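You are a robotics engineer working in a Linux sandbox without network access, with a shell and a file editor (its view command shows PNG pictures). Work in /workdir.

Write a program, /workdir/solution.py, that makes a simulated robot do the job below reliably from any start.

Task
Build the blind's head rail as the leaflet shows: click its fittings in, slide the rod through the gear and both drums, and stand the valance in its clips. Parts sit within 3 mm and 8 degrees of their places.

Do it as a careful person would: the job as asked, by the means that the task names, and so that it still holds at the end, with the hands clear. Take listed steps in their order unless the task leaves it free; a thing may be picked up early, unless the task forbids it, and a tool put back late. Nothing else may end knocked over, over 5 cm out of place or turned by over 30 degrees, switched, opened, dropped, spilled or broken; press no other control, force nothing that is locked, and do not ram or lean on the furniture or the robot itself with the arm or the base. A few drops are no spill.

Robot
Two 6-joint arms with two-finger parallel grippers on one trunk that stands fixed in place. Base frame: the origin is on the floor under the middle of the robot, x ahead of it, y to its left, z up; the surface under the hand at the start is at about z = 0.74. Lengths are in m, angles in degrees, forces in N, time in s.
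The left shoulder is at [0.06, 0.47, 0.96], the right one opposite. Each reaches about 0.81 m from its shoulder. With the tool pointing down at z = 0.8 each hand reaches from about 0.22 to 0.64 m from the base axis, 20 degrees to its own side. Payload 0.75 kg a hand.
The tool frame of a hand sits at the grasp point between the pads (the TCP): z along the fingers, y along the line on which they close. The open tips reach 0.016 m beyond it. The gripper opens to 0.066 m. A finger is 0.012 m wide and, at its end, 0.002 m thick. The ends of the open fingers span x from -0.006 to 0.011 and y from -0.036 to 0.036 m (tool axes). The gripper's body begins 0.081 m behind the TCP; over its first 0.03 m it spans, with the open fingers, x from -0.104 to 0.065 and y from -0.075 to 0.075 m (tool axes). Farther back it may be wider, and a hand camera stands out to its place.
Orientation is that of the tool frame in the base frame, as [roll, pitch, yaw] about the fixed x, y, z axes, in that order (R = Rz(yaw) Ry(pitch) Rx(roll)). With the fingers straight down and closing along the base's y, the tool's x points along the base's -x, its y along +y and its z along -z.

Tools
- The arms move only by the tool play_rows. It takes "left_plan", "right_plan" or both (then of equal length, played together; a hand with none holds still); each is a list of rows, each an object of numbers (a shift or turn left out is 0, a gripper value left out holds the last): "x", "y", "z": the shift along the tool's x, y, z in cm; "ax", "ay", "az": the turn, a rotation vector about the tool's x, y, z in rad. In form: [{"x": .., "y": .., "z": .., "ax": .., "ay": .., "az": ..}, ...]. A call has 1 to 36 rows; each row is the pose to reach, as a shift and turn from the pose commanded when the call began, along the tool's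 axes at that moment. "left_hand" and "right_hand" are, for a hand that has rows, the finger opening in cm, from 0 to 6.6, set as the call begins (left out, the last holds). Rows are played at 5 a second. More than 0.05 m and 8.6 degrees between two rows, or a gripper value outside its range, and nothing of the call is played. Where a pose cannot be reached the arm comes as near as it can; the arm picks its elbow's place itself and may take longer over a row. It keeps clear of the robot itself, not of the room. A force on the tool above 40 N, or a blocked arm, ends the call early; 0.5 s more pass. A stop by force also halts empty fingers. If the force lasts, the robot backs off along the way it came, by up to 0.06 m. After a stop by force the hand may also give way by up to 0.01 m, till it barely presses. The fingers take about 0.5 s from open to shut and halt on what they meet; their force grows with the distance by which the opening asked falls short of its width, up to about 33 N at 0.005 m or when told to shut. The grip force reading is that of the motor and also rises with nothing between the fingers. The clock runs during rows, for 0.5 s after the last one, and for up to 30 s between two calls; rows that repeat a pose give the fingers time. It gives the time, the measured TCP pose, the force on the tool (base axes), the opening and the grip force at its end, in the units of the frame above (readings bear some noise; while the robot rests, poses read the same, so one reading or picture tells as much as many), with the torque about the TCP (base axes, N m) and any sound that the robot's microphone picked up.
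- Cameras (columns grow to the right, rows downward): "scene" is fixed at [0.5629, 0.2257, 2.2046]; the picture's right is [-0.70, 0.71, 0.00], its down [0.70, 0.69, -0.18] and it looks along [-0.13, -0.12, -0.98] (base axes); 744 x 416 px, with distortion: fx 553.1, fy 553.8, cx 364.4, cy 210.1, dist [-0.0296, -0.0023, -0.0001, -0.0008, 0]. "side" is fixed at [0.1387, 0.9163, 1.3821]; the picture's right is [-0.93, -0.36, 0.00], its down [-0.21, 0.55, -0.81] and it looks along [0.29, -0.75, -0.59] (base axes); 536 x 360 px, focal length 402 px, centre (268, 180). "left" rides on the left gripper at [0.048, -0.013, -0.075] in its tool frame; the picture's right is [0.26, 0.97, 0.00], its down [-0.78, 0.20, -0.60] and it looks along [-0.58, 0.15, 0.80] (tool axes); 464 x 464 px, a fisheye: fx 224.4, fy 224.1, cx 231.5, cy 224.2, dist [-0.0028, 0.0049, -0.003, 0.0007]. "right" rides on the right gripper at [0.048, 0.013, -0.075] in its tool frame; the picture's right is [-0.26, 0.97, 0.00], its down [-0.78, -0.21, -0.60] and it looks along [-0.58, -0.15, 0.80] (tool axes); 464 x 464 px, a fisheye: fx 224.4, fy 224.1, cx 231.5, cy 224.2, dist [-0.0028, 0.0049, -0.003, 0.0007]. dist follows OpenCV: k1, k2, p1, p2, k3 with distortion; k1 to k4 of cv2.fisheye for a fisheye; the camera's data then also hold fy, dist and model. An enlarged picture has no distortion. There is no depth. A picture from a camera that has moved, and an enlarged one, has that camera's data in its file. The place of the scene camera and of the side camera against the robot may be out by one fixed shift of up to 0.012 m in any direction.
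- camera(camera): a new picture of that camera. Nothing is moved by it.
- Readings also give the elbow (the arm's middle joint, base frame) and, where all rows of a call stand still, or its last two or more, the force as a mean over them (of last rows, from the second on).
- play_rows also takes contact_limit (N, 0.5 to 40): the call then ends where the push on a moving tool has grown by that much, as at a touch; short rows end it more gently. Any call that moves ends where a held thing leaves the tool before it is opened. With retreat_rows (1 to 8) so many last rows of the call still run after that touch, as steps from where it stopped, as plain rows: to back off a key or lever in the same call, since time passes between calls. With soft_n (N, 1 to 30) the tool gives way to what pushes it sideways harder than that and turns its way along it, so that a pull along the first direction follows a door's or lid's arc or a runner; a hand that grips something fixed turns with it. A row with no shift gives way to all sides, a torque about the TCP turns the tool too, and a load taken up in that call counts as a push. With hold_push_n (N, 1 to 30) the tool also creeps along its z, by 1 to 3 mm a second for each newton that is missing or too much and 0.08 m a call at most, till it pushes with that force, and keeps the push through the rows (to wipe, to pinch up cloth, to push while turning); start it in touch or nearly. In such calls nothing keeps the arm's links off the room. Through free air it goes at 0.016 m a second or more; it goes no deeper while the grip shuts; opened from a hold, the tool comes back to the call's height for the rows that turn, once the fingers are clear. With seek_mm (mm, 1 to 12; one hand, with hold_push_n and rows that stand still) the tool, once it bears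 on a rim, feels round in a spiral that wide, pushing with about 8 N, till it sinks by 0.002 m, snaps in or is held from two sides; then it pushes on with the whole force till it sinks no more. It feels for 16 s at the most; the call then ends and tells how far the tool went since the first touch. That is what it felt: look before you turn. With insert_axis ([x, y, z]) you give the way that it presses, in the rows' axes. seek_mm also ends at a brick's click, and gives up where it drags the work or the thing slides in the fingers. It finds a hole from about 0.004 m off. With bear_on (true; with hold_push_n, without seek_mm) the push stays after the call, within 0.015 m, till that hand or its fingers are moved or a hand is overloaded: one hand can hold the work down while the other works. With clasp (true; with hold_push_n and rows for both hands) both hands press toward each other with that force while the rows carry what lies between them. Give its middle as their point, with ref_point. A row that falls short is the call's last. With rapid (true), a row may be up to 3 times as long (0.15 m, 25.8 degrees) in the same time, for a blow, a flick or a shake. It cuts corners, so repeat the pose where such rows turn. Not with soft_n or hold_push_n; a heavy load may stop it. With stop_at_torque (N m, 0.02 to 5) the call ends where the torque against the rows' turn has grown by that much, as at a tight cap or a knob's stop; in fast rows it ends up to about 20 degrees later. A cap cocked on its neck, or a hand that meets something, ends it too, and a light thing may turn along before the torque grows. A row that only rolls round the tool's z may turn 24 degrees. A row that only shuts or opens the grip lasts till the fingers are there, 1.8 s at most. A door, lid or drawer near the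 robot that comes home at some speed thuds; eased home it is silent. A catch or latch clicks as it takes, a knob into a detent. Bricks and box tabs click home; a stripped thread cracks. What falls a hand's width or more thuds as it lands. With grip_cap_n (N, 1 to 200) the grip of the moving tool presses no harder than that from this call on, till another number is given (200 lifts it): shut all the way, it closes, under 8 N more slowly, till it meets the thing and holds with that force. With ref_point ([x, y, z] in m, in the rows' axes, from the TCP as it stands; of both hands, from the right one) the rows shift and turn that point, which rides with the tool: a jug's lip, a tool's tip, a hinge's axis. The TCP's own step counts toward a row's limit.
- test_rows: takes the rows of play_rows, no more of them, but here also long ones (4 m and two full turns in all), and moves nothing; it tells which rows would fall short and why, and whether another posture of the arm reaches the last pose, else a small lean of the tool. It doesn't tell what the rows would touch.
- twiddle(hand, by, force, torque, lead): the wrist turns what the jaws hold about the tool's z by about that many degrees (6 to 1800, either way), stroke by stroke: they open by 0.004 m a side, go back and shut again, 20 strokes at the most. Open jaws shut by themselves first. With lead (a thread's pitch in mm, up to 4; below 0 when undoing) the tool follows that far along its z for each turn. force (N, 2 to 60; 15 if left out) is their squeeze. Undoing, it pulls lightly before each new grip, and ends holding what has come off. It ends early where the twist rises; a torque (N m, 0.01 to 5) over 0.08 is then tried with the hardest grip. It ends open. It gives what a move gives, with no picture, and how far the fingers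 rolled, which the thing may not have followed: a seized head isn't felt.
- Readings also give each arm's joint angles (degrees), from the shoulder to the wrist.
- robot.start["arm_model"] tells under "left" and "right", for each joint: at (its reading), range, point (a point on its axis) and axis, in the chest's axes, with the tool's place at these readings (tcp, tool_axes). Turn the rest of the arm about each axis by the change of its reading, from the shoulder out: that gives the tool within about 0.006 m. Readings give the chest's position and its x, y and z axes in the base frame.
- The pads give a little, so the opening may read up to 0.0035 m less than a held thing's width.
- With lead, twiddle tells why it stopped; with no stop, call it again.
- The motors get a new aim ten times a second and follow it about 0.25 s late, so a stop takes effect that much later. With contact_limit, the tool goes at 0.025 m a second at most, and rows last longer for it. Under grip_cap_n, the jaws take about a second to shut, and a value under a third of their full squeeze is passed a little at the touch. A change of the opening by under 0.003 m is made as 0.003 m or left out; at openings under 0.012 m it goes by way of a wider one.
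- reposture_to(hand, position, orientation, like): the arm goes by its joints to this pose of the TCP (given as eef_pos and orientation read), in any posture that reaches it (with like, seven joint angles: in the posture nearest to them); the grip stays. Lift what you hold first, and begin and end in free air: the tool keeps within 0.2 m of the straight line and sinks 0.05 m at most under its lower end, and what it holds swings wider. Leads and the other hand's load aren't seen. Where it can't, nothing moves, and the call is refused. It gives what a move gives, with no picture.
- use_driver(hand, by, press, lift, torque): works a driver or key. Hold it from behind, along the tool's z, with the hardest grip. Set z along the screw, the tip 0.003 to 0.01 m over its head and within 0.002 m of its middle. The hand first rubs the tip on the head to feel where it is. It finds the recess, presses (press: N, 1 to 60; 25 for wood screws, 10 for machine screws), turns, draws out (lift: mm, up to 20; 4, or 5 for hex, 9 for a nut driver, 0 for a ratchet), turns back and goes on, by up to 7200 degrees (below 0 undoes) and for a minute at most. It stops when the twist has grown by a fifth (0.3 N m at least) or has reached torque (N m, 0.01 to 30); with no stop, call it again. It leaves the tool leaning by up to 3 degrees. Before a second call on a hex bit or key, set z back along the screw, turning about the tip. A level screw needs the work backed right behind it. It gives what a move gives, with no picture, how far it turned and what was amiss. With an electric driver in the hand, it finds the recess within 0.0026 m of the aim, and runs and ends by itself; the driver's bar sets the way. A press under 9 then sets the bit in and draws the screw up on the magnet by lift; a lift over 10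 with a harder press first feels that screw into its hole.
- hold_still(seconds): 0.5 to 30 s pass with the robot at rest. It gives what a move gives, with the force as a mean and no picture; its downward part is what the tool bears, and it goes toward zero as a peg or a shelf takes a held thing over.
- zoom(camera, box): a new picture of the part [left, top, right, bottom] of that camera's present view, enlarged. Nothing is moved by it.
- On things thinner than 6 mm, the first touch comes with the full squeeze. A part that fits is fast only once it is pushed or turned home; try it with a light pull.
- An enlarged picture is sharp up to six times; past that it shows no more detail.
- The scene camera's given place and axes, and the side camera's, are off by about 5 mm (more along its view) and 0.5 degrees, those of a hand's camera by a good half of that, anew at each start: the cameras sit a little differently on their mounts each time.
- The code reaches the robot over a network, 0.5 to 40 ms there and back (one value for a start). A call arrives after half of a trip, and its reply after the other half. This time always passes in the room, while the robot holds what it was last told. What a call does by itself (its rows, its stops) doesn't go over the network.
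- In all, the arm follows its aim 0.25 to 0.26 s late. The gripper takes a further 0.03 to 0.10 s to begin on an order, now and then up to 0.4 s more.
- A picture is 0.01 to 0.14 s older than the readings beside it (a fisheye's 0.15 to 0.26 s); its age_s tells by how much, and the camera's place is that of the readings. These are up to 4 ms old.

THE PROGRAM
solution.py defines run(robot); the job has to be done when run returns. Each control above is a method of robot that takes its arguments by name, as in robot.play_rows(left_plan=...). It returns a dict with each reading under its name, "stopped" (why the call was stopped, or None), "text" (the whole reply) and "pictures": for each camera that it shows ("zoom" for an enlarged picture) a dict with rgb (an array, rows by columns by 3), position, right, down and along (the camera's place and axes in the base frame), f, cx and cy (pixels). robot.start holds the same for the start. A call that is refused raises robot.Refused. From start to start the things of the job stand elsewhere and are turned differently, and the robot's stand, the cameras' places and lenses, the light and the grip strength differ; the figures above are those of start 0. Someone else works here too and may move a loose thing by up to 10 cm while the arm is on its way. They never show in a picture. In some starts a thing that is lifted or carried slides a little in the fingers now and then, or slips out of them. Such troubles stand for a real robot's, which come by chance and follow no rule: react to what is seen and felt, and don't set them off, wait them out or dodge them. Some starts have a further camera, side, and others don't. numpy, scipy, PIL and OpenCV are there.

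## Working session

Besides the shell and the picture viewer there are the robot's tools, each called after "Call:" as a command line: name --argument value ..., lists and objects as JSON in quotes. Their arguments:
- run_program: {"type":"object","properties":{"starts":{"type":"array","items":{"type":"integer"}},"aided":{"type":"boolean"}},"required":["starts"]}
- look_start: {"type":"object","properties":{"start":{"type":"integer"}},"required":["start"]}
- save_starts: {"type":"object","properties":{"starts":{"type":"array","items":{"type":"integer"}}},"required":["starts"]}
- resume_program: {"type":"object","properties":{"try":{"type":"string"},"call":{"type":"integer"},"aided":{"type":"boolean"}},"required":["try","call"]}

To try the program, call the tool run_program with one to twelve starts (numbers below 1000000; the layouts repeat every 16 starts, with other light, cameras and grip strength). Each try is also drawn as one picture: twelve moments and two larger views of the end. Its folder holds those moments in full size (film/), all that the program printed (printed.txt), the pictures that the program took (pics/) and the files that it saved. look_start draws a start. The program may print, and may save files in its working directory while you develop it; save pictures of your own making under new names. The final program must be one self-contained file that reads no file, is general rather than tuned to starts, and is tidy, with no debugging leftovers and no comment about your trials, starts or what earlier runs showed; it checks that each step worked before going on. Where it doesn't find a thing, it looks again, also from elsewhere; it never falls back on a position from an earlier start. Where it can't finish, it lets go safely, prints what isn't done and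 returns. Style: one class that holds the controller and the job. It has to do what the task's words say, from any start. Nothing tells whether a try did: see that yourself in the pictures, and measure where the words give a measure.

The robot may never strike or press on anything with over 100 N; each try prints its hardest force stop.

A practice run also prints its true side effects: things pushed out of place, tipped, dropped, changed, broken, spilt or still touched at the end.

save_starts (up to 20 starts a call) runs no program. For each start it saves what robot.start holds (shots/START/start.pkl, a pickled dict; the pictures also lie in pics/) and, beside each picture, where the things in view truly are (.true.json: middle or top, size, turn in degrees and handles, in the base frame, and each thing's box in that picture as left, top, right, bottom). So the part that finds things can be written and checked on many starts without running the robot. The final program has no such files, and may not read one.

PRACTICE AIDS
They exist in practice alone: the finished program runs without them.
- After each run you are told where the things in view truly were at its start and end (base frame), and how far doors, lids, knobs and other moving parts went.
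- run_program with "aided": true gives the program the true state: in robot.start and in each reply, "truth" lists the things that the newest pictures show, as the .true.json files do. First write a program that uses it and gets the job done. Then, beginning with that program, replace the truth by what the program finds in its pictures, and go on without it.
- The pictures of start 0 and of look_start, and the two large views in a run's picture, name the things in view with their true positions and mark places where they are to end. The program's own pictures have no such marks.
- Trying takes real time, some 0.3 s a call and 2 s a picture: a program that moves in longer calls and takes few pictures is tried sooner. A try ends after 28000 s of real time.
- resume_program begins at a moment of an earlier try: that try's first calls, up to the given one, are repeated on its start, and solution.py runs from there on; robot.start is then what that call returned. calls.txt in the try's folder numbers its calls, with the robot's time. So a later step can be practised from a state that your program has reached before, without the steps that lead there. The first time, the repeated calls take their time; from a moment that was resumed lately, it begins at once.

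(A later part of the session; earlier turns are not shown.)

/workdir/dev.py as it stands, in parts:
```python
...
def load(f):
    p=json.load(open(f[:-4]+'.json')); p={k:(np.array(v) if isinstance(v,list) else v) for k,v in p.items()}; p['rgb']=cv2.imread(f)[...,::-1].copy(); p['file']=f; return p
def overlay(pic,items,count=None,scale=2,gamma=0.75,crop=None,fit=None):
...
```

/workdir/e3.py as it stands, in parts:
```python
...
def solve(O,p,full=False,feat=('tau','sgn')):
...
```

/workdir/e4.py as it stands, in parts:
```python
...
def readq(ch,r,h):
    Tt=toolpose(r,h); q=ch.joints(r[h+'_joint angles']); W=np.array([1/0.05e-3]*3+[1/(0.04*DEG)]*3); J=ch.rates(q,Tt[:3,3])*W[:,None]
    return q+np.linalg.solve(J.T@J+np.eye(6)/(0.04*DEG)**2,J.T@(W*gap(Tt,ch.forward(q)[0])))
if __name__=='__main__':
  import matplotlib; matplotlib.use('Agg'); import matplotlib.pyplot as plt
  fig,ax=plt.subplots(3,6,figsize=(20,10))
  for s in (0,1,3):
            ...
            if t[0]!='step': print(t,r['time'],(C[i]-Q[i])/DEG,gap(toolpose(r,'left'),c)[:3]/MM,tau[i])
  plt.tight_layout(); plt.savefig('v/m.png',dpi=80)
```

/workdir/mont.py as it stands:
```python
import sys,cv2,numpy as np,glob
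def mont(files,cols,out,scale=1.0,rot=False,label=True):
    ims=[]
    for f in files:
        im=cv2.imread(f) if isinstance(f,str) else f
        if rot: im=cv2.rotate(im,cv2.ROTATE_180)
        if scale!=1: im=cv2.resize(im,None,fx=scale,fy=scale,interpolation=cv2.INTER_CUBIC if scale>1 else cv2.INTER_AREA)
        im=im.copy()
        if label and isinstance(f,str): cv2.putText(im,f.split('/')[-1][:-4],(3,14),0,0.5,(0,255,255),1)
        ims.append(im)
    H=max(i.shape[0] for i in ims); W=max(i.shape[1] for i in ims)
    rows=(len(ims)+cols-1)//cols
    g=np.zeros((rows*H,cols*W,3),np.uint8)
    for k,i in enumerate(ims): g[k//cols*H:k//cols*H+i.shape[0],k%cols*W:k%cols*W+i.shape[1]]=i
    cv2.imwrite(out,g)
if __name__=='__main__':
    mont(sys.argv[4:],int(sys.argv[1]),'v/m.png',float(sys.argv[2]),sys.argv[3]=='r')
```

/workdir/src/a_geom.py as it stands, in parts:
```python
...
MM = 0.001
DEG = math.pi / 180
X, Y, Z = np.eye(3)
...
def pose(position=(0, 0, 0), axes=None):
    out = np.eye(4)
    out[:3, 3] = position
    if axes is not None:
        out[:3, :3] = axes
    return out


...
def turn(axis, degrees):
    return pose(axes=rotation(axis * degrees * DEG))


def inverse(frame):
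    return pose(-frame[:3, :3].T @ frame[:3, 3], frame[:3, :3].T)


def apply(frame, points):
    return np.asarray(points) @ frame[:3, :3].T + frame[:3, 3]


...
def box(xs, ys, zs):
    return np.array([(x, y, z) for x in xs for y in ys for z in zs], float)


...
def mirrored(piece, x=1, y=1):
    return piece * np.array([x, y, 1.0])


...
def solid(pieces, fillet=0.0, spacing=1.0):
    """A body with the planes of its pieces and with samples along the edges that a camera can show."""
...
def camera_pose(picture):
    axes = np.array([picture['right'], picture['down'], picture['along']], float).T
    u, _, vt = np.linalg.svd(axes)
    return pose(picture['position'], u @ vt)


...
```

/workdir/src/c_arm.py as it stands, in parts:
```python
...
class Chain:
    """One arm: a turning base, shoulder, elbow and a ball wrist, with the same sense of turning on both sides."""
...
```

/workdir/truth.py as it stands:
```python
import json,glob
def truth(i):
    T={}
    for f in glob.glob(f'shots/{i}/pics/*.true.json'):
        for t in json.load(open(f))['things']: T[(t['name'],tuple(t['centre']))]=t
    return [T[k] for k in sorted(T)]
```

View /workdir/v/m.png

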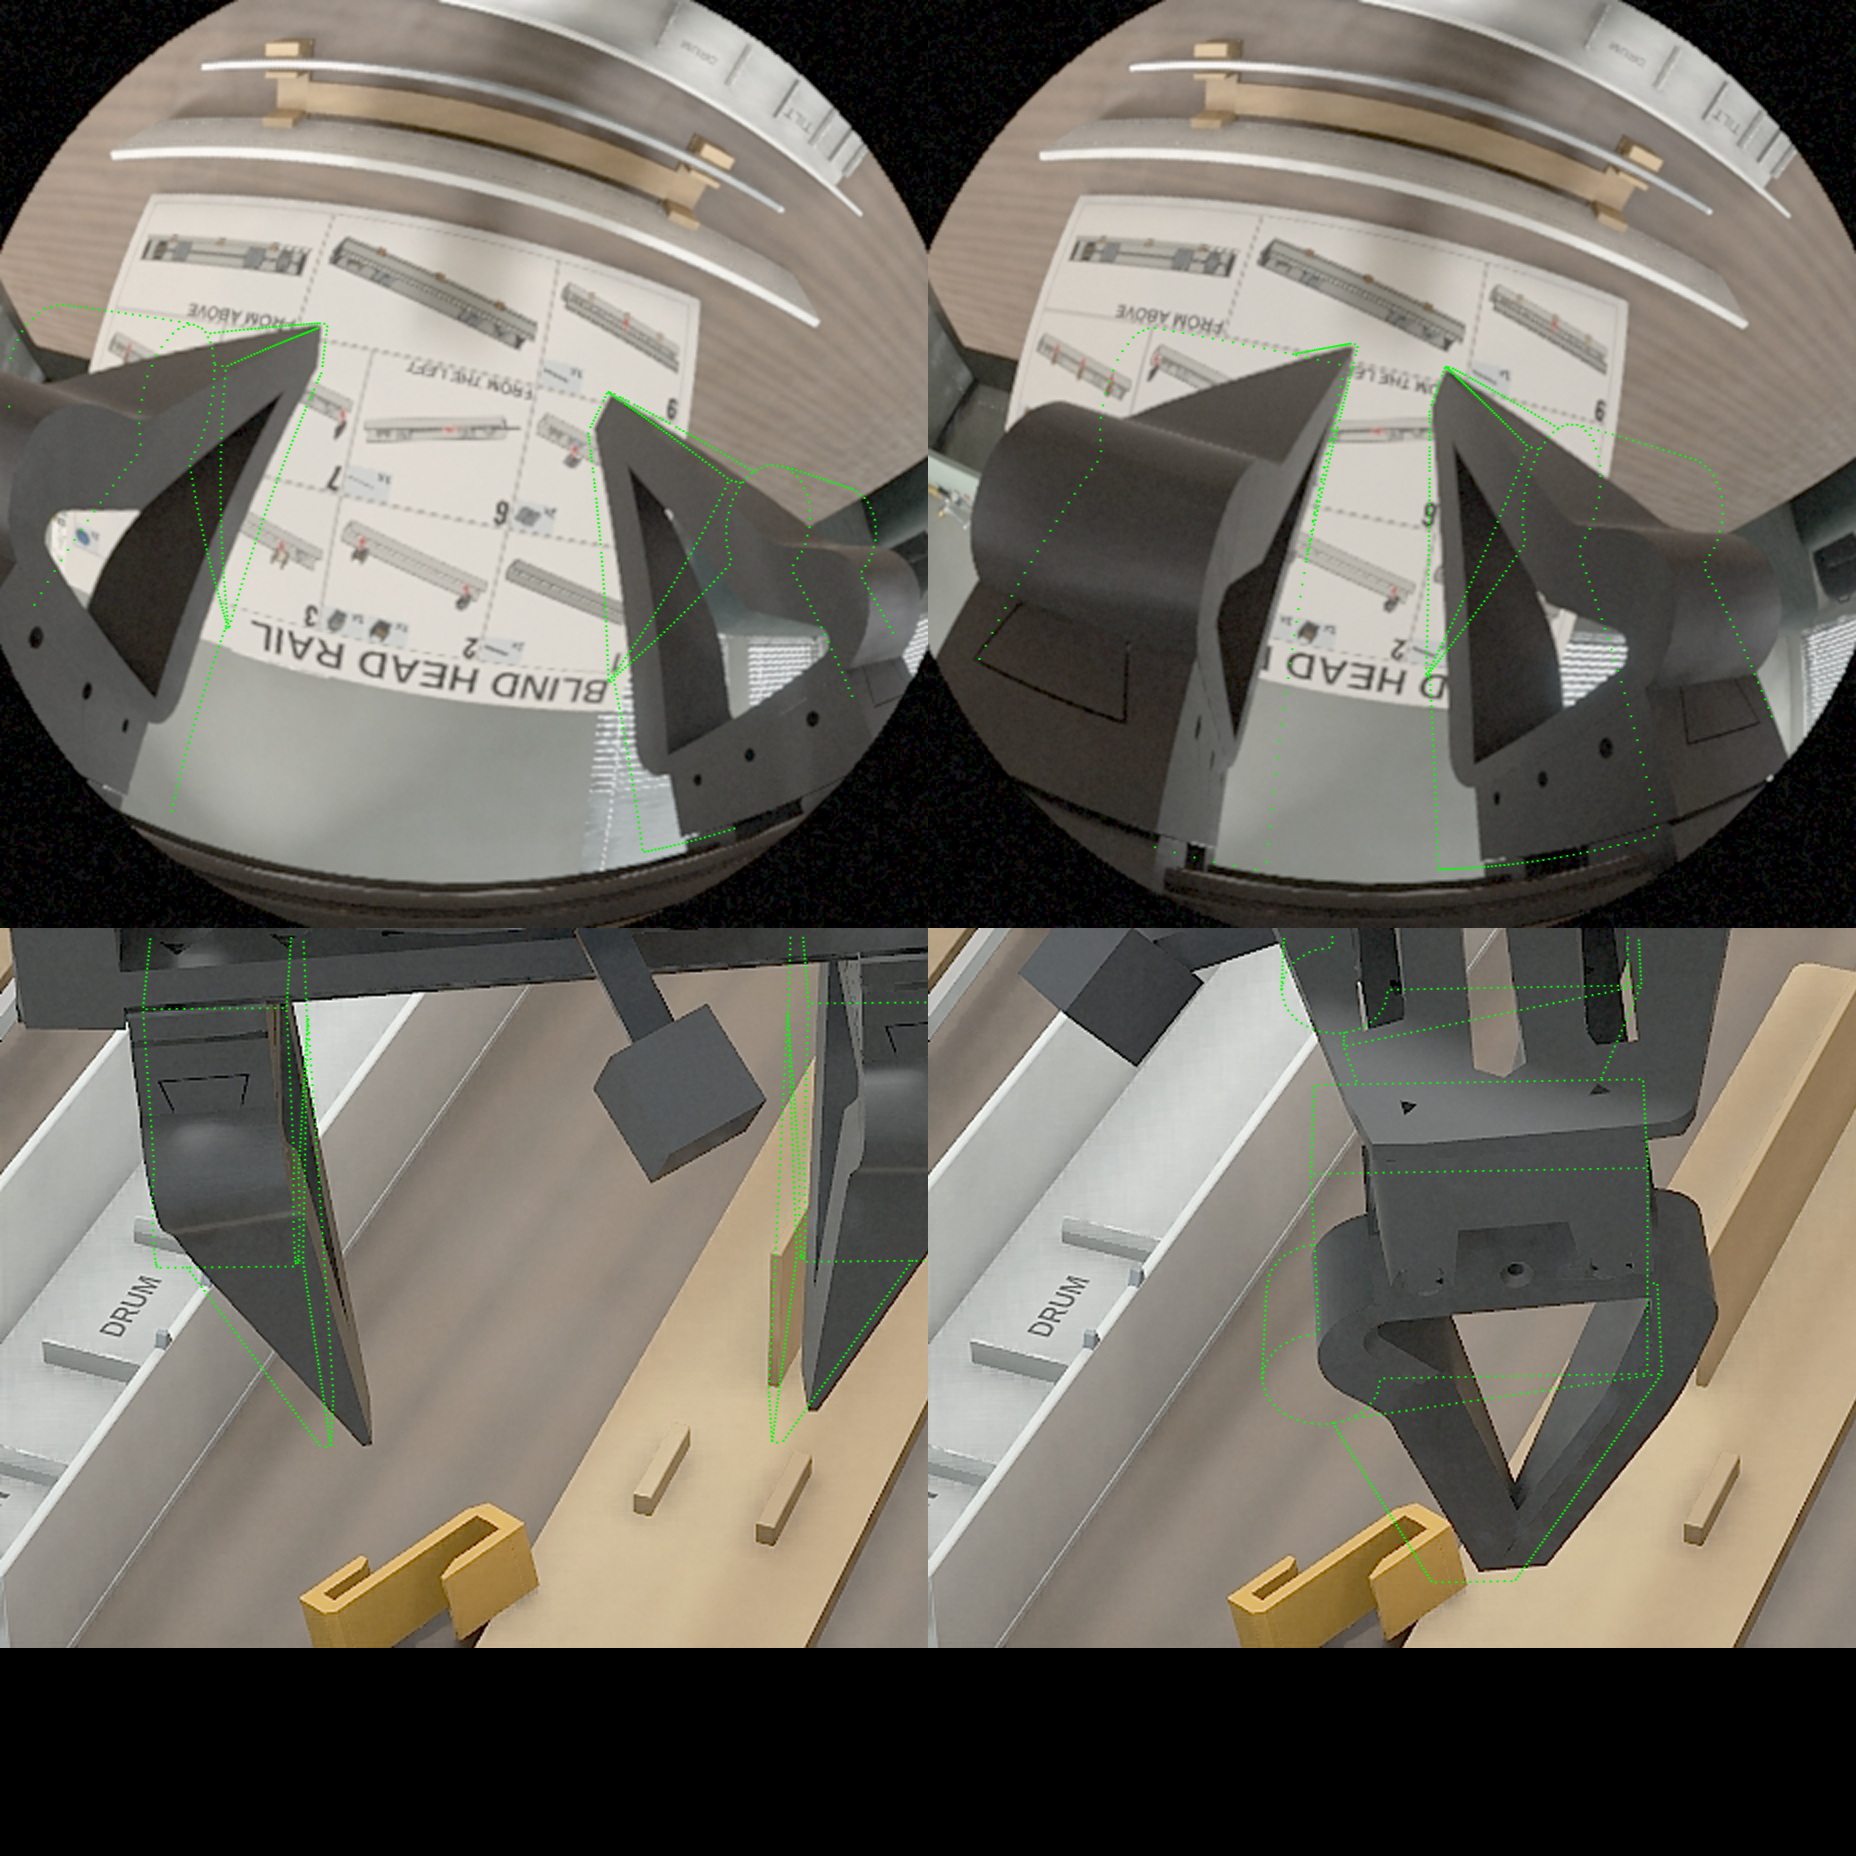

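```bash
cd /workdir && cat > plot.py <<'EOF'
import cv2,numpy as np
def plot(series,w=300,h=260,title='',lines=True):
    im=np.full((h,w,3),255,np.uint8); X=np.concatenate([np.asarray(s[0],float) for s in series]); Y=np.concatenate([np.asarray(s[1],float) for s in series])
    x0,x1,y0,y1=X.min(),X.max()+1e-9,Y.min(),Y.max()+1e-9
    f=lambda x,y:(int(40+(x-x0)/(x1-x0)*(w-50)),int(h-20-(y-y0)/(y1-y0)*(h-40)))
    for t in np.linspace(0,1,5):
        x,y=x0+t*(x1-x0),y0+t*(y1-y0); cv2.line(im,f(x,y0),f(x,y1),(225,)*3); cv2.line(im,f(x0,y),f(x1,y),(225,)*3)
        cv2.putText(im,'%.3g'%x,(f(x,y0)[0]-14,h-5),0,0.35,(0,0,0)); cv2.putText(im,'%.3g'%y,(0,f(x0,y)[1]+3),0,0.35,(0,0,0))
    for (xs,ys),c in zip(series,[(200,0,0),(0,0,220),(0,150,0),(150,0,150),(0,150,200),(0,0,0)]*5):
        P=[f(x,y) for x,y in zip(xs,ys)]
        for p in P: cv2.circle(im,p,2,c,-1)
        if lines: cv2.polylines(im,[np.array(P)],False,c)
    cv2.putText(im,title,(45,12),0,0.45,(0,0,0)); return im
EOF
python3 - <<'EOF'
s=open('/workdir/e4.py').read()
s=s.replace("import matplotlib; matplotlib.use('Agg'); import matplotlib.pyplot as plt","from plot import plot").replace("fig,ax=plt.subplots(3,6,figsize=(20,10))","A=[[] for _ in range(18)]")
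a=s.index("        ax[0,j]"); b=s.index("    if s==0")
s=s[:a]+"        A[j].append(((C[I,j]-C[I[-1],j])/DEG,(Q[I,j]-C[I[-1],j])/DEG)); A[6+j].append(((C[:,j]-Q[:,j])/DEG,tau[:,j])); A[12+j].append((np.arange(len(C)),(C[:,j]-Q[:,j])/DEG))\n"+s[b:]
s=s.replace("plt.tight_layout(); plt.savefig('v/m.png',dpi=80)","mont([plot(a,lines=k//6!=1) for k,a in enumerate(A)],6,'v/m.png')")
open('/workdir/e4.py','w').write(s)
EOF
python3 e4.py
```

```text
start 0.8 [-0.03  0.06 -0.07  0.05  0.23 -0.03] [ 0.3 -0.4  0.1] [-0.01 -0.32 -1.13  0.06 -0.75 -0.  ]
repo 2.6 [ 0.22 -1.22 -0.03  0.01 -0.08  0.3 ] [-2.2 -0.1 -6.9] [ 0.   -0.35 -2.13 -0.08 -1.17 -0.08]
still 4.1 [ 0.21 -1.17 -0.12  0.01 -0.01  0.3 ] [-2.4  0.1 -7. ] [-0.17 -0.03 -2.01 -0.18 -1.21 -0.08]
still 5.6 [ 0.21 -1.14 -0.15  0.01 -0.01  0.3 ] [-2.5  0.2 -7. ] [-0.18  0.07 -1.74 -0.22 -1.08 -0.11]
still 7.1 [ 0.19 -1.13 -0.17 -0.   -0.02  0.29] [-2.6  0.4 -7. ] [-0.11  0.12 -1.57 -0.14 -0.99 -0.07]
still 8.6 [ 0.2  -1.06 -0.24  0.03 -0.02  0.24] [-3.   0.5 -6.9] [-0.15  0.14 -1.51 -0.18 -1.01 -0.09]
big 142.6 [ 0.24 -0.06 -1.45  0.19  0.54  0.34] [-7.2  1.3 -6.9] [-0.29  0.53  2.18 -0.12  1.14 -0.03]
still 143.6 [ 0.22 -0.15 -1.3   0.21  0.49  0.28] [-6.6  1.1 -6.8] [-0.19  0.48  2.18 -0.12  1.17 -0.08]
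still 144.6 [ 0.21 -0.18 -1.26  0.2   0.48  0.27] [-6.4  1.1 -6.8] [-0.19  0.5   2.25 -0.06  1.21 -0.03]
still 145.6 [ 0.21 -0.19 -1.21  0.2   0.43  0.27] [-6.3  1.1 -6.7] [-0.14  0.44  2.03 -0.09  1.08 -0.07]
big 146.5 [-0.23 -1.62  0.05  0.13  0.09 -0.36] [-0.5  1.4 -8.8] [ 0.28 -0.04 -2.07  0.18 -1.29  0.05]
still 147.6 [-0.24 -1.47 -0.08  0.1   0.06 -0.3 ] [-1.1  1.9 -8.5] [ 0.2   0.   -2.02  0.08 -1.26  0.03]
still 148.6 [-0.24 -1.45 -0.11  0.1   0.08 -0.3 ] [-1.2  2.  -8.5] [ 0.18  0.04 -1.88  0.13 -1.21  0.08]
still 149.6 [-0.23 -1.42 -0.14  0.1   0.09 -0.3 ] [-1.3  2.  -8.5] [ 0.26  0.05 -1.8   0.1  -1.17  0.01]
big 150.5 [ 0.44 -1.46  0.23 -0.01 -0.22  0.54] [-1.7 -1.7 -6.4] [-0.1   0.37 -1.38 -0.24 -1.04 -0.13]
still 151.5 [ 0.41 -1.32  0.13 -0.   -0.22  0.47] [-2.1 -1.4 -6.1] [-0.01 -0.06 -2.   -0.21 -1.23 -0.14]
still 152.5 [ 0.41 -1.3   0.11 -0.01 -0.23  0.46] [-2.2 -1.3 -6.1] [-0.02  0.08 -1.71 -0.18 -1.11 -0.13]
still 153.5 [ 0.44 -1.31  0.09  0.01 -0.22  0.48] [-2.4 -1.5 -6.2] [-0.11  0.12 -1.58 -0.21 -1.04 -0.12]
big 154.5 [-0.37 -0.29 -0.92 -0.01 -0.01 -0.59] [-4.1  5.  -5.6] [0.34 0.43 1.98 0.27 1.01 0.07]
still 155.5 [-0.36 -0.39 -0.79 -0.01 -0.05 -0.49] [-3.7  4.7 -5.6] [0.22 0.41 2.13 0.18 1.09 0.04]
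still 156.5 [-0.33 -0.38 -0.76 -0.02 -0.06 -0.47] [-3.6  4.5 -5.4] [0.07 0.46 2.13 0.14 1.08 0.11]
still 157.5 [-0.33 -0.37 -0.74  0.02 -0.04 -0.48] [-3.5  4.3 -5.3] [0.12 0.4  1.83 0.14 0.97 0.08]
big 158.4 [-0.29 -1.17 -1.03 -0.01  0.05 -0.46] [ -3.8   4.3 -11.4] [-0.22  0.9   0.64 -0.14 -0.14  0.01]
still 159.4 [-0.31 -1.19 -0.94  0.01 -0.13 -0.47] [ -3.9   4.4 -11.1] [ 0.08  1.17  0.9   0.04 -0.18  0.02]
still 160.4 [-0.31 -1.18 -0.89  0.01 -0.14 -0.47] [ -3.7   4.3 -10.8] [ 0.02  1.05  0.78  0.06 -0.17  0.03]
still 161.5 [-0.31 -1.14 -0.89  0.02 -0.1  -0.47] [ -3.6   4.2 -10.6] [-0.04  1.11  0.79  0.01 -0.22  0.06]
big 162.4 [-0.34 -0.25  0.27 -0.02 -0.64 -0.37] [ 0.3  2.1 -0.2] [ 0.05 -0.57 -0.85  0.05 -0.24  0.02]
still 163.4 [-0.34 -0.35  0.14 -0.01 -0.39 -0.42] [ 0.3  2.1 -1.3] [ 0.06 -0.79 -0.85  0.13 -0.11  0.08]
still 164.4 [-0.32 -0.39  0.1  -0.04 -0.37 -0.4 ] [ 0.1  2.2 -1.7] [ 0.1  -0.85 -0.77  0.1  -0.05  0.05]
still 165.4 [-0.31 -0.39  0.09 -0.04 -0.37 -0.4 ] [ 0.   2.2 -1.8] [ 0.11 -0.56 -0.16  0.19  0.2   0.07]
```

View /workdir/v/m.png

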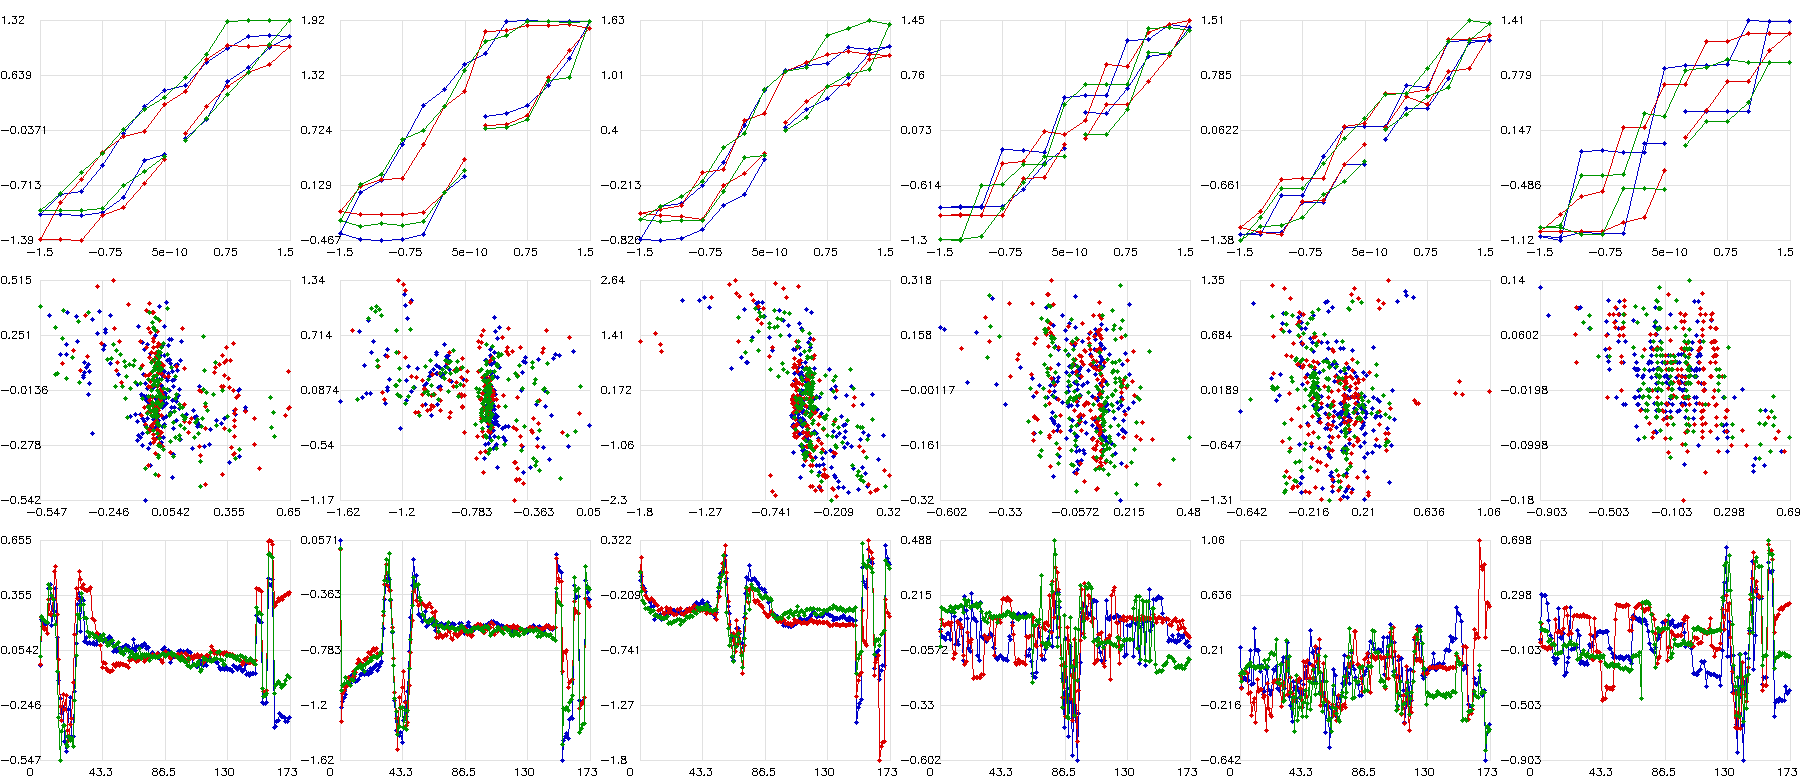

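```bash
cd /workdir && cat > e5.py <<'EOF'
from e4 import *
s=0
st,log=pickle.load(open(f'runs/012_start{s}/log.pkl','rb')); ch=Chain(st['arm_model']['left'],st['chest position'])
Q=np.array([readq(ch,r,'left') for _,_,r in log]); C=np.array([ch.solve(c,q) for (_,c,_),q in zip(log,Q)])
for j in (0,4,5):
    I=[i for i,l in enumerate(log) if l[0]==('step',j)]
    for i in I[:19]: print(j,(C[i]-C[I[-1]])[j].round(4)/DEG//0.01/100,(Q[i]-Q[i-1])/DEG,(C[i]-Q[i])/DEG,log[i][2]['time'])
EOF
python3 e5.py
```

```text
0 0.25 [ 0.05 -0.01  0.01  0.    0.    0.13] [ 0.39 -1.05 -0.25  0.02 -0.03  0.11] 9.6
0 0.49 [ 0.23 -0.01  0.03  0.03 -0.23  0.11] [ 0.41 -1.04 -0.28 -0.    0.2   0.  ] 10.5
0 0.75 [ 0.47 -0.06  0.04 -0.13  0.27  0.02] [ 0.19 -0.98 -0.32  0.13 -0.06 -0.02] 11.4
0 1.0 [ 0.17  0.02 -0.   -0.02 -0.01  0.14] [ 0.27 -1.   -0.32  0.14 -0.05 -0.16] 12.3
0 1.24 [ 0.25 -0.03  0.12  0.03 -0.42  0.02] [ 0.27 -0.97 -0.44  0.11  0.37 -0.18] 13.3
0 1.5 [ 0.13  0.05 -0.02  0.14  0.16  0.03] [ 0.39 -1.02 -0.42 -0.03  0.21 -0.2 ] 14.2
0 1.24 [ 0.02 -0.01 -0.02 -0.02  0.01 -0.04] [ 0.12 -1.02 -0.4  -0.01  0.21 -0.17] 15.1
0 1.0 [-0.02 -0.01  0.01  0.01  0.01 -0.36] [-0.11 -1.01 -0.41 -0.03  0.2   0.2 ] 16.0
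0 0.75 [-0.15 -0.04 -0.01 -0.12  0.16  0.21] [-0.21 -0.97 -0.4   0.09  0.04 -0.01] 16.9
0 0.49 [-0.16  0.    0.04  0.04 -0.05  0.01] [-0.3  -0.97 -0.44  0.05  0.09 -0.02] 17.9
0 0.25 [-0.28 -0.03 -0.02  0.16  0.22 -0.03] [-0.26 -0.94 -0.42 -0.11 -0.14  0.02] 18.8
0 0.0 [-0.07  0.04 -0.03 -0.31 -0.02  0.3 ] [-0.45 -0.97 -0.4   0.21 -0.11 -0.28] 19.7
0 -0.26 [-0.2  -0.01 -0.03  0.07 -0.17 -0.02] [-0.5  -0.96 -0.37  0.14  0.06 -0.27] 20.6
0 -0.5 [-0.33 -0.01  0.05  0.04 -0.03 -0.07] [-0.42 -0.95 -0.42  0.1   0.08 -0.19] 21.6
0 -0.76 [-0.4   0.02 -0.05  0.15  0.18 -0.04] [-0.27 -0.97 -0.37 -0.05 -0.1  -0.15] 22.5
0 -1.01 [-0.32 -0.05  0.02  0.01  0.03 -0.36] [-0.21 -0.92 -0.39 -0.07 -0.13  0.21] 23.4
0 -1.25 [-0.04  0.03 -0.04 -0.29 -0.03  0.31] [-0.42 -0.95 -0.35  0.22 -0.11 -0.1 ] 24.3
0 -1.51 [-0.25 -0.03  0.01  0.12 -0.17 -0.01] [-0.42 -0.93 -0.36  0.1   0.06 -0.09] 25.3
0 -1.25 [ 0.   -0.01 -0.    0.    0.01 -0.  ] [-0.17 -0.91 -0.36  0.1   0.05 -0.09] 26.2
4 0.25 [-0.01  0.01 -0.01  0.03  0.02 -0.01] [ 0.05 -0.61 -0.49  0.13  0.31 -0.06] 98.3
4 0.49 [ 0.01 -0.03  0.02  0.01  0.4   0.01] [ 0.04 -0.58 -0.51  0.12  0.16 -0.07] 99.2
4 0.75 [0. 0. 0. 0. 0. 0.] [ 0.04 -0.58 -0.51  0.12  0.41 -0.07] 100.1
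4 1.0 [ 0.02 -0.01  0.01 -0.06  0.4   0.03] [ 0.02 -0.56 -0.52  0.17  0.26 -0.1 ] 101.0
4 1.24 [ 0.05  0.   -0.02 -0.02  0.47  0.18] [-0.03 -0.57 -0.5   0.19  0.04 -0.28] 102.0
4 1.5 [ 0.    0.02 -0.02  0.    0.03 -0.  ] [-0.03 -0.58 -0.48  0.19  0.26 -0.28] 102.9
4 1.24 [ 0.01 -0.01  0.01  0.01  0.    0.  ] [-0.04 -0.58 -0.49  0.18  0.01 -0.28] 103.8
4 1.0 [-0.    0.01 -0.01  0.19 -0.02  0.  ] [-0.04 -0.58 -0.48 -0.   -0.22 -0.28] 104.7
4 0.75 [-0.02  0.01 -0.03  0.04 -0.6  -0.03] [-0.02 -0.59 -0.45 -0.04  0.13 -0.26] 105.7
4 0.49 [-0.01  0.01 -0.01  0.03  0.02 -0.01] [-0.   -0.6  -0.44 -0.07 -0.14 -0.24] 106.6
4 0.25 [ 0.02 -0.01  0.02  0.04 -0.53 -0.05] [-0.02 -0.59 -0.46 -0.11  0.14 -0.19] 107.5
4 0.0 [ 0.01  0.01 -0.01  0.   -0.    0.  ] [-0.03 -0.6  -0.45 -0.11 -0.1  -0.19] 108.4
4 -0.26 [-0.01  0.01 -0.01 -0.01 -0.   -0.  ] [-0.02 -0.61 -0.44 -0.11 -0.35 -0.19] 109.3
4 -0.5 [ 0.01 -0.01  0.   -0.3  -0.39  0.18] [-0.03 -0.6  -0.45  0.19 -0.21 -0.37] 110.3
4 -0.76 [-0.05 -0.   -0.    0.09 -0.51 -0.1 ] [ 0.02 -0.6  -0.44  0.1   0.05 -0.27] 111.2
4 -1.01 [ 0.01  0.01 -0.01  0.   -0.    0.  ] [ 0.01 -0.61 -0.43  0.1  -0.2  -0.27] 112.1
4 -1.25 [ 0.01  0.02 -0.02 -0.01 -0.51  0.01] [ 0.01 -0.62 -0.41  0.11  0.06 -0.28] 113.0
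4 -1.51 [ 0.01  0.01 -0.01  0.   -0.    0.  ] [-0.   -0.63 -0.4   0.11 -0.18 -0.28] 114.0
4 -1.25 [ 0.    0.01 -0.02  0.    0.03 -0.  ] [-0.   -0.65 -0.38  0.11  0.04 -0.28] 114.9
5 0.25 [-0.01 -0.    0.01  0.    0.38 -0.  ] [-0.05 -0.63 -0.42  0.1   0.01 -0.1 ] 120.4
5 0.49 [ 0.    0.01 -0.02  0.    0.03 -0.  ] [-0.05 -0.64 -0.4   0.1  -0.01  0.15] 121.3
5 0.75 [ 0.01  0.   -0.03  0.19 -0.01  0.  ] [-0.05 -0.64 -0.37 -0.09 -0.    0.39] 122.3
5 1.0 [-0.01 -0.01  0.02 -0.01 -0.05 -0.  ] [-0.04 -0.63 -0.39 -0.08  0.05  0.65] 123.2
5 1.24 [ 0.01  0.02 -0.   -0.15  0.    1.04] [-0.05 -0.65 -0.39  0.06  0.04 -0.15] 124.1
5 1.5 [ 0.   -0.02  0.02  0.   -0.03  0.  ] [-0.05 -0.63 -0.41  0.06  0.07  0.1 ] 125.0
5 1.24 [0. 0. 0. 0. 0. 0.] [-0.05 -0.63 -0.41  0.06  0.07 -0.15] 126.0
5 1.0 [ 0.01 -0.01  0.01 -0.03 -0.02  0.01] [-0.07 -0.62 -0.42  0.09  0.09 -0.41] 126.9
5 0.75 [-0.04 -0.02  0.03  0.18 -0.09 -0.52] [-0.03 -0.6  -0.45 -0.09  0.18 -0.14] 127.8
5 0.49 [ 0.01  0.02 -0.02 -0.17  0.12 -0.  ] [-0.04 -0.62 -0.43  0.07  0.06 -0.39] 128.7
5 0.25 [0. 0. 0. 0. 0. 0.] [-0.04 -0.62 -0.43  0.07  0.06 -0.64] 129.7
5 0.0 [ 0.01 -0.01  0.01  0.   -0.04 -0.05] [-0.05 -0.61 -0.44  0.07  0.1  -0.85] 130.6
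5 -0.26 [-0.02 -0.    0.    0.2  -0.01 -0.96] [-0.03 -0.61 -0.44 -0.12  0.11 -0.14] 131.5
5 -0.5 [ 0.01  0.01 -0.01 -0.18  0.01  0.  ] [-0.05 -0.62 -0.43  0.06  0.1  -0.39] 132.4
5 -0.76 [ 0.01 -0.   -0.   -0.02  0.    0.01] [-0.06 -0.62 -0.43  0.07  0.1  -0.65] 133.3
5 -1.01 [-0.    0.01 -0.02 -0.   -0.01 -0.  ] [-0.06 -0.63 -0.41  0.08  0.11 -0.9 ] 134.3
5 -1.25 [-0.03 -0.02  0.03  0.21 -0.09 -1.02] [-0.03 -0.61 -0.44 -0.13  0.2  -0.13] 135.2
5 -1.51 [ 0.05 -0.01  0.01 -0.22 -0.01  0.04] [-0.08 -0.61 -0.44  0.08  0.21 -0.42] 136.1
5 -1.25 [-0.01 -0.01  0.01 -0.    0.   -0.  ] [-0.07 -0.6  -0.45  0.09  0.21 -0.16] 137.0
```

```bash
cd /workdir && cat > e6.py <<'EOF'
from dev import *
for i in range(16):
    T=truth(i); g=lambda n:[t for t in T if t['name']==n][0]
    r,v,o=g('head rail'),g('valance'),g('tilt rod')
    R=pose([*r['centre'][:2],0.74])@turn(Z,r['yaw'])
    d=lambda p:(np.hypot(p[0]-0.06,p[1]-0.47),np.hypot(p[0]-0.06,p[1]+0.47))
    seats=' '.join('%s%.0f'%('LR'[np.argmin(d(apply(R,[x*MM,0,0])))],1000*min(d(apply(R,[x*MM,0,0])))) for x in (-213,-172,-100,0,100,139,168,213))
    print(i,'rail',r['centre'][:2],r['yaw'],seats,'| rod',o['centre'][:2],'val',v['centre'][:2],v['yaw'],'%.0f'%(1000*d(v['centre'])[0]),'| far parts',[(t['name'].split()[1],round(1000*min(d(t['centre'])))) for t in T if t['name'] not in('head rail','valance','tilt rod') and min(d(t['centre']))>0.56], 'tilted',[(t['name'].split()[1],t['tilt'],t['centre'][2]) for t in T if t['tilt'] not in (0,90)])
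print(truth(0)[-1],truth(0)[0])
EOF
python3 e6.py
```

```text
0 rail [0.52, 0.11] -90.0 L483 L497 L528 L584 L651 R637 R618 R588 | rod [0.59, 0.122] val [0.633, 0.124] -87.0 669 | far parts [('clip', 605)] tilted [('clip', 95, 0.751)]
1 rail [0.432, 0.08] -90.0 L412 L431 L472 L539 R584 R554 R533 R502 | rod [0.493, 0.119] val [0.536, 0.119] -90.0 591 | far parts [('plate', 594), ('clip', 644)] tilted []
2 rail [0.518, 0.245] -90.0 L458 L461 L475 L510 L562 L585 L604 L634 | rod [0.595, 0.229] val [0.638, 0.23] -89.0 626 | far parts [('plate', 698), ('gear', 600)] tilted [('drum', 46, 0.753)]
3 rail [0.42, 0.06] -90.0 L410 L432 L475 L546 R561 R531 R511 R480 | rod [0.478, 0.06] val [0.521, 0.061] -90.0 616 | far parts [('plate', 602)] tilted [('clip', 100, 0.753)]
4 rail [0.52, 0.16] -90.0 L470 L480 L506 L555 L616 L643 R652 R621 | rod [0.589, 0.171] val [0.632, 0.172] -89.0 645 | far parts [('lock', 640), ('cover', 578)] tilted [('clip', 101, 0.751)]
5 rail [0.415, 0.265] -91.0 L359 L360 L372 L410 L467 L493 L513 L546 | rod [0.486, 0.158] val [0.529, 0.16] -88.0 562 | far parts [] tilted []
6 rail [0.52, 0.06] -90.0 L500 L518 L555 L616 R630 R604 R585 R559 | rod [0.591, 0.134] val [0.634, 0.132] -92.0 666 | far parts [('cover', 585), ('clip', 724)] tilted []
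7 rail [0.419, 0.262] -93.0 L370 L370 L380 L415 L469 L494 L514 L546 | rod [0.492, 0.26] val [0.535, 0.26] -90.0 519 | far parts [('cover', 707), ('clip', 563)] tilted []
8 rail [0.463, 0.103] -90.0 L431 L448 L483 L545 L617 R592 R571 R540 | rod [0.567, 0.121] val [0.61, 0.129] -80.0 647 | far parts [('cover', 631)] tilted []
9 rail [0.42, 0.11] -90.0 L389 L406 L444 L509 L584 R569 R547 R514 | rod [0.497, 0.158] val [0.54, 0.158] -89.0 572 | far parts [] tilted []
10 rail [0.532, 0.064] -91.0 L513 L530 L564 L623 R640 R614 R595 R568 | rod [0.592, 0.11] val [0.635, 0.11] -90.0 678 | far parts [('lock', 582), ('cover', 653), ('clip', 685)] tilted []
11 rail [0.52, 0.06] -90.0 L500 L518 L555 L616 R630 R604 R585 R559 | rod [0.593, 0.115] val [0.636, 0.115] -90.0 677 | far parts [] tilted []
12 rail [0.47, 0.16] -90.0 L421 L433 L461 L514 L580 L608 R618 R585 | rod [0.554, 0.206] val [0.597, 0.214] -80.0 595 | far parts [('plate', 626)] tilted [('drum', 25, 0.757)]
13 rail [0.481, 0.202] -90.0 L425 L432 L453 L499 L559 L586 L606 R623 | rod [0.549, 0.157] val [0.592, 0.156] -91.0 618 | far parts [] tilted [('clip', 82, 0.752)]
14 rail [0.42, 0.11] -90.0 L389 L406 L444 L509 L584 R569 R547 R514 | rod [0.501, 0.128] val [0.544, 0.123] -96.0 596 | far parts [('lock', 602)] tilted []
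15 rail [0.425, 0.131] -90.0 L386 L401 L436 L498 L571 R589 R566 R533 | rod [0.505, 0.243] val [0.548, 0.248] -84.0 536 | far parts [] tilted [('drum', 174, 0.753)]
{'name': 'valance clip', 'centre': [0.448, 0.006, 0.748], 'size': [0.016, 0.02, 0.042], 'yaw': -170.0, 'tilt': 90, 'foot_top_z': [0.74, 0.756], 'box': [152, 188, 175, 203]} {'name': 'cord lock', 'centre': [0.546, -0.302, 0.756], 'size': [0.032, 0.05, 0.032], 'yaw': -121.0, 'tilt': 0, 'foot_top_z': [0.74, 0.772]}
```

View /workdir/v/all0.png

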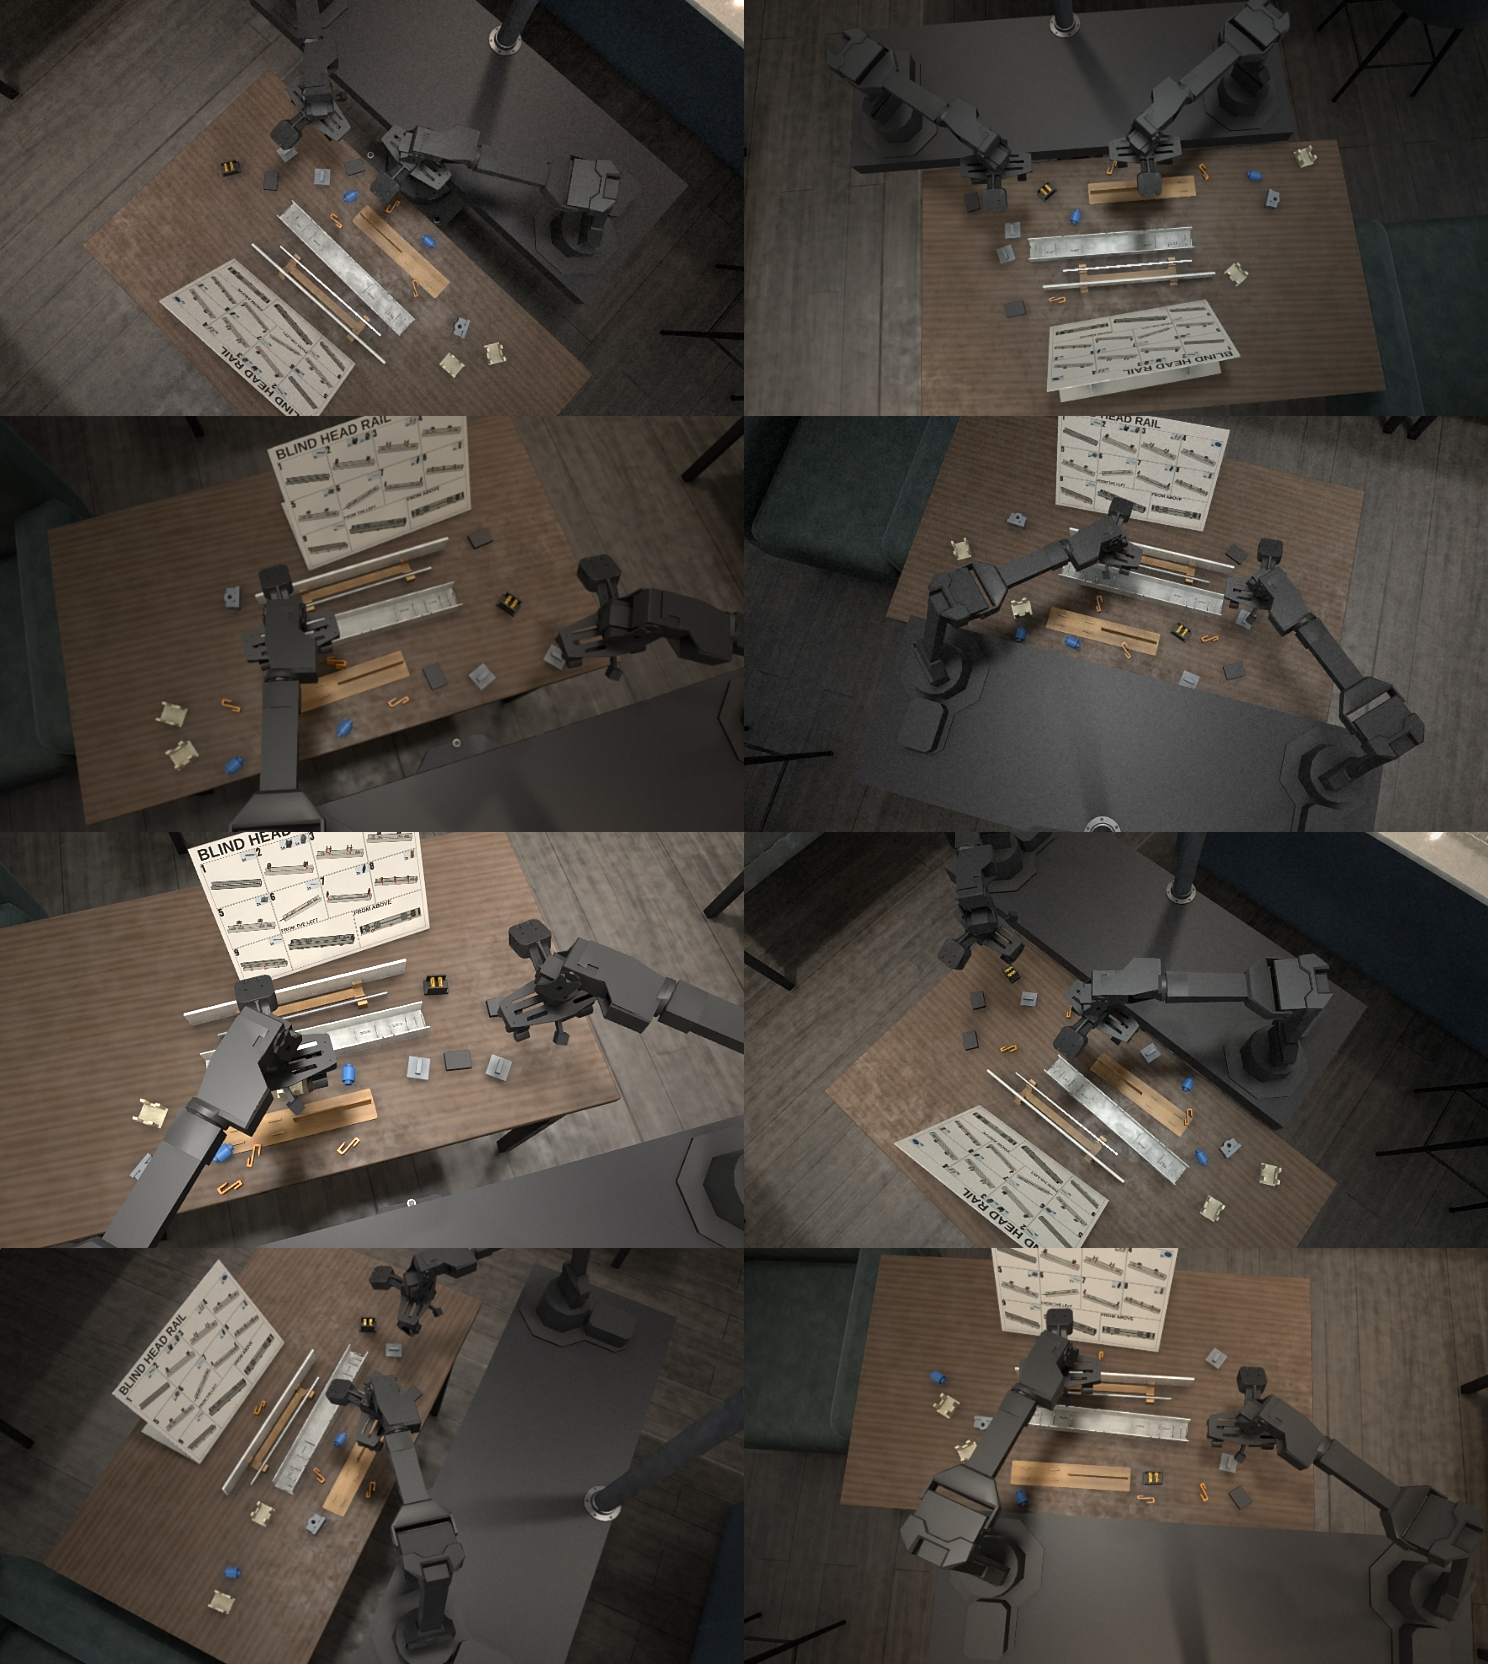

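```bash
cd /workdir && cat > t5.py <<'EOF'
from models import *
from scipy.optimize import least_squares
def finger(zt=16,tx0=-3.5,tx1=8.5,tt=1.0,x1=23,z1=-39,lean=0.085,y1o=24,x0=-25,z0=-42,cx=22,cz=-51,cr=9,yo=26,x2=-27):
    yi=lambda z:lean*(zt-z)
    ys=lambda z:tt+(y1o-tt)*(zt-z)/(zt-z1)
    tip=box((tx0,tx1),(0,tt),(zt,))
    front=[(x1,yi(z1),z1),(x1,y1o,z1)]; back=[(x0,yi(z0),z0),(x0,ys(z0),z0)]
    a=np.arange(24)*np.pi/12
    bump=np.array([(cx+cr*np.sin(t),y,cz+cr*np.cos(t)) for t in a for y in (yi(cz+cr*np.cos(t)),yo)])
    base=np.array([(x,y,z) for x,z in ((x0,z0),(x1,z1),(x2,-58),(cx,-58),(x2+4,-78),(cx,-78)) for y in (yi(z),yo)])
    return [np.vstack([tip,front,back]),bump,base]
def hand(w,**p):
    F=finger(**p); return [f+[0,w/2,0] for f in F]+[mirrored(f+[0,w/2,0],1,-1) for f in F]
def toolpose(r,h): return pose(r[h+'_eef_pos'],Rotation.from_euler('xyz',r[h+'_orientation'],degrees=True).as_matrix())
if __name__=='__main__':
    st,log=pickle.load(open('runs/009_start0/log.pkl','rb'))
    out=[]
    for r,p,z in [log[6],log[9]]:
        T=inverse(camera_pose(p))@toolpose(r,'left'); print(inverse(T))
        out+=[overlay(p,[(solid(hand(r['left_grip_width']/MM)),T)],scale=2,gamma=0.5)]
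    for r,p,z in [log[7],log[10]]:
        T=inverse(camera_pose(z))@toolpose(r,'left')
        out+=[overlay(z,[(solid(hand(r['left_grip_width']/MM)),T)],scale=2,gamma=0.5)]
    mont(out,2,'v/m.png',0.85)
EOF
python3 t5.py; python3 - <<'EOF'
import pickle,cv2,numpy as np
from mont import mont
st,log=pickle.load(open('/workdir/runs/009_start0/log.pkl','rb'))
ims=[]
for e in log[:6]:
    ims.append((255*(e[2]['rgb'][...,::-1]/255.)**0.6).astype(np.uint8)); print(e[0]['left_orientation'],e[0]['left_eef_pos'],e[2]['f'])
mont(ims,3,'/workdir/v/m2.png',1.1)
EOF
```

```text
[[ 0.26 -0.78 -0.58  0.05]
 [ 0.97  0.21  0.15 -0.01]
 [ 0.   -0.6   0.8  -0.07]
 [ 0.    0.    0.    1.  ]]
[[ 0.26 -0.78 -0.58  0.05]
 [ 0.97  0.21  0.15 -0.01]
 [ 0.   -0.6   0.8  -0.07]
 [ 0.    0.    0.    1.  ]]
[-180.0, 1.0, 112.1] [0.3497, 0.3969, 0.9313] 2410.7
[-179.8, 1.1, 112.0] [0.3486, 0.397, 0.9308] 2410.7
[179.3, 0.4, 22.3] [0.348, 0.3982, 0.9299] 2410.7
[179.4, 0.7, 22.0] [0.3479, 0.3979, 0.929] 2410.7
[-179.4, -0.5, -158.5] [0.3483, 0.398, 0.929] 2410.7
[-179.9, 1.0, 70.2] [0.348, 0.398, 0.929] 2410.7
```

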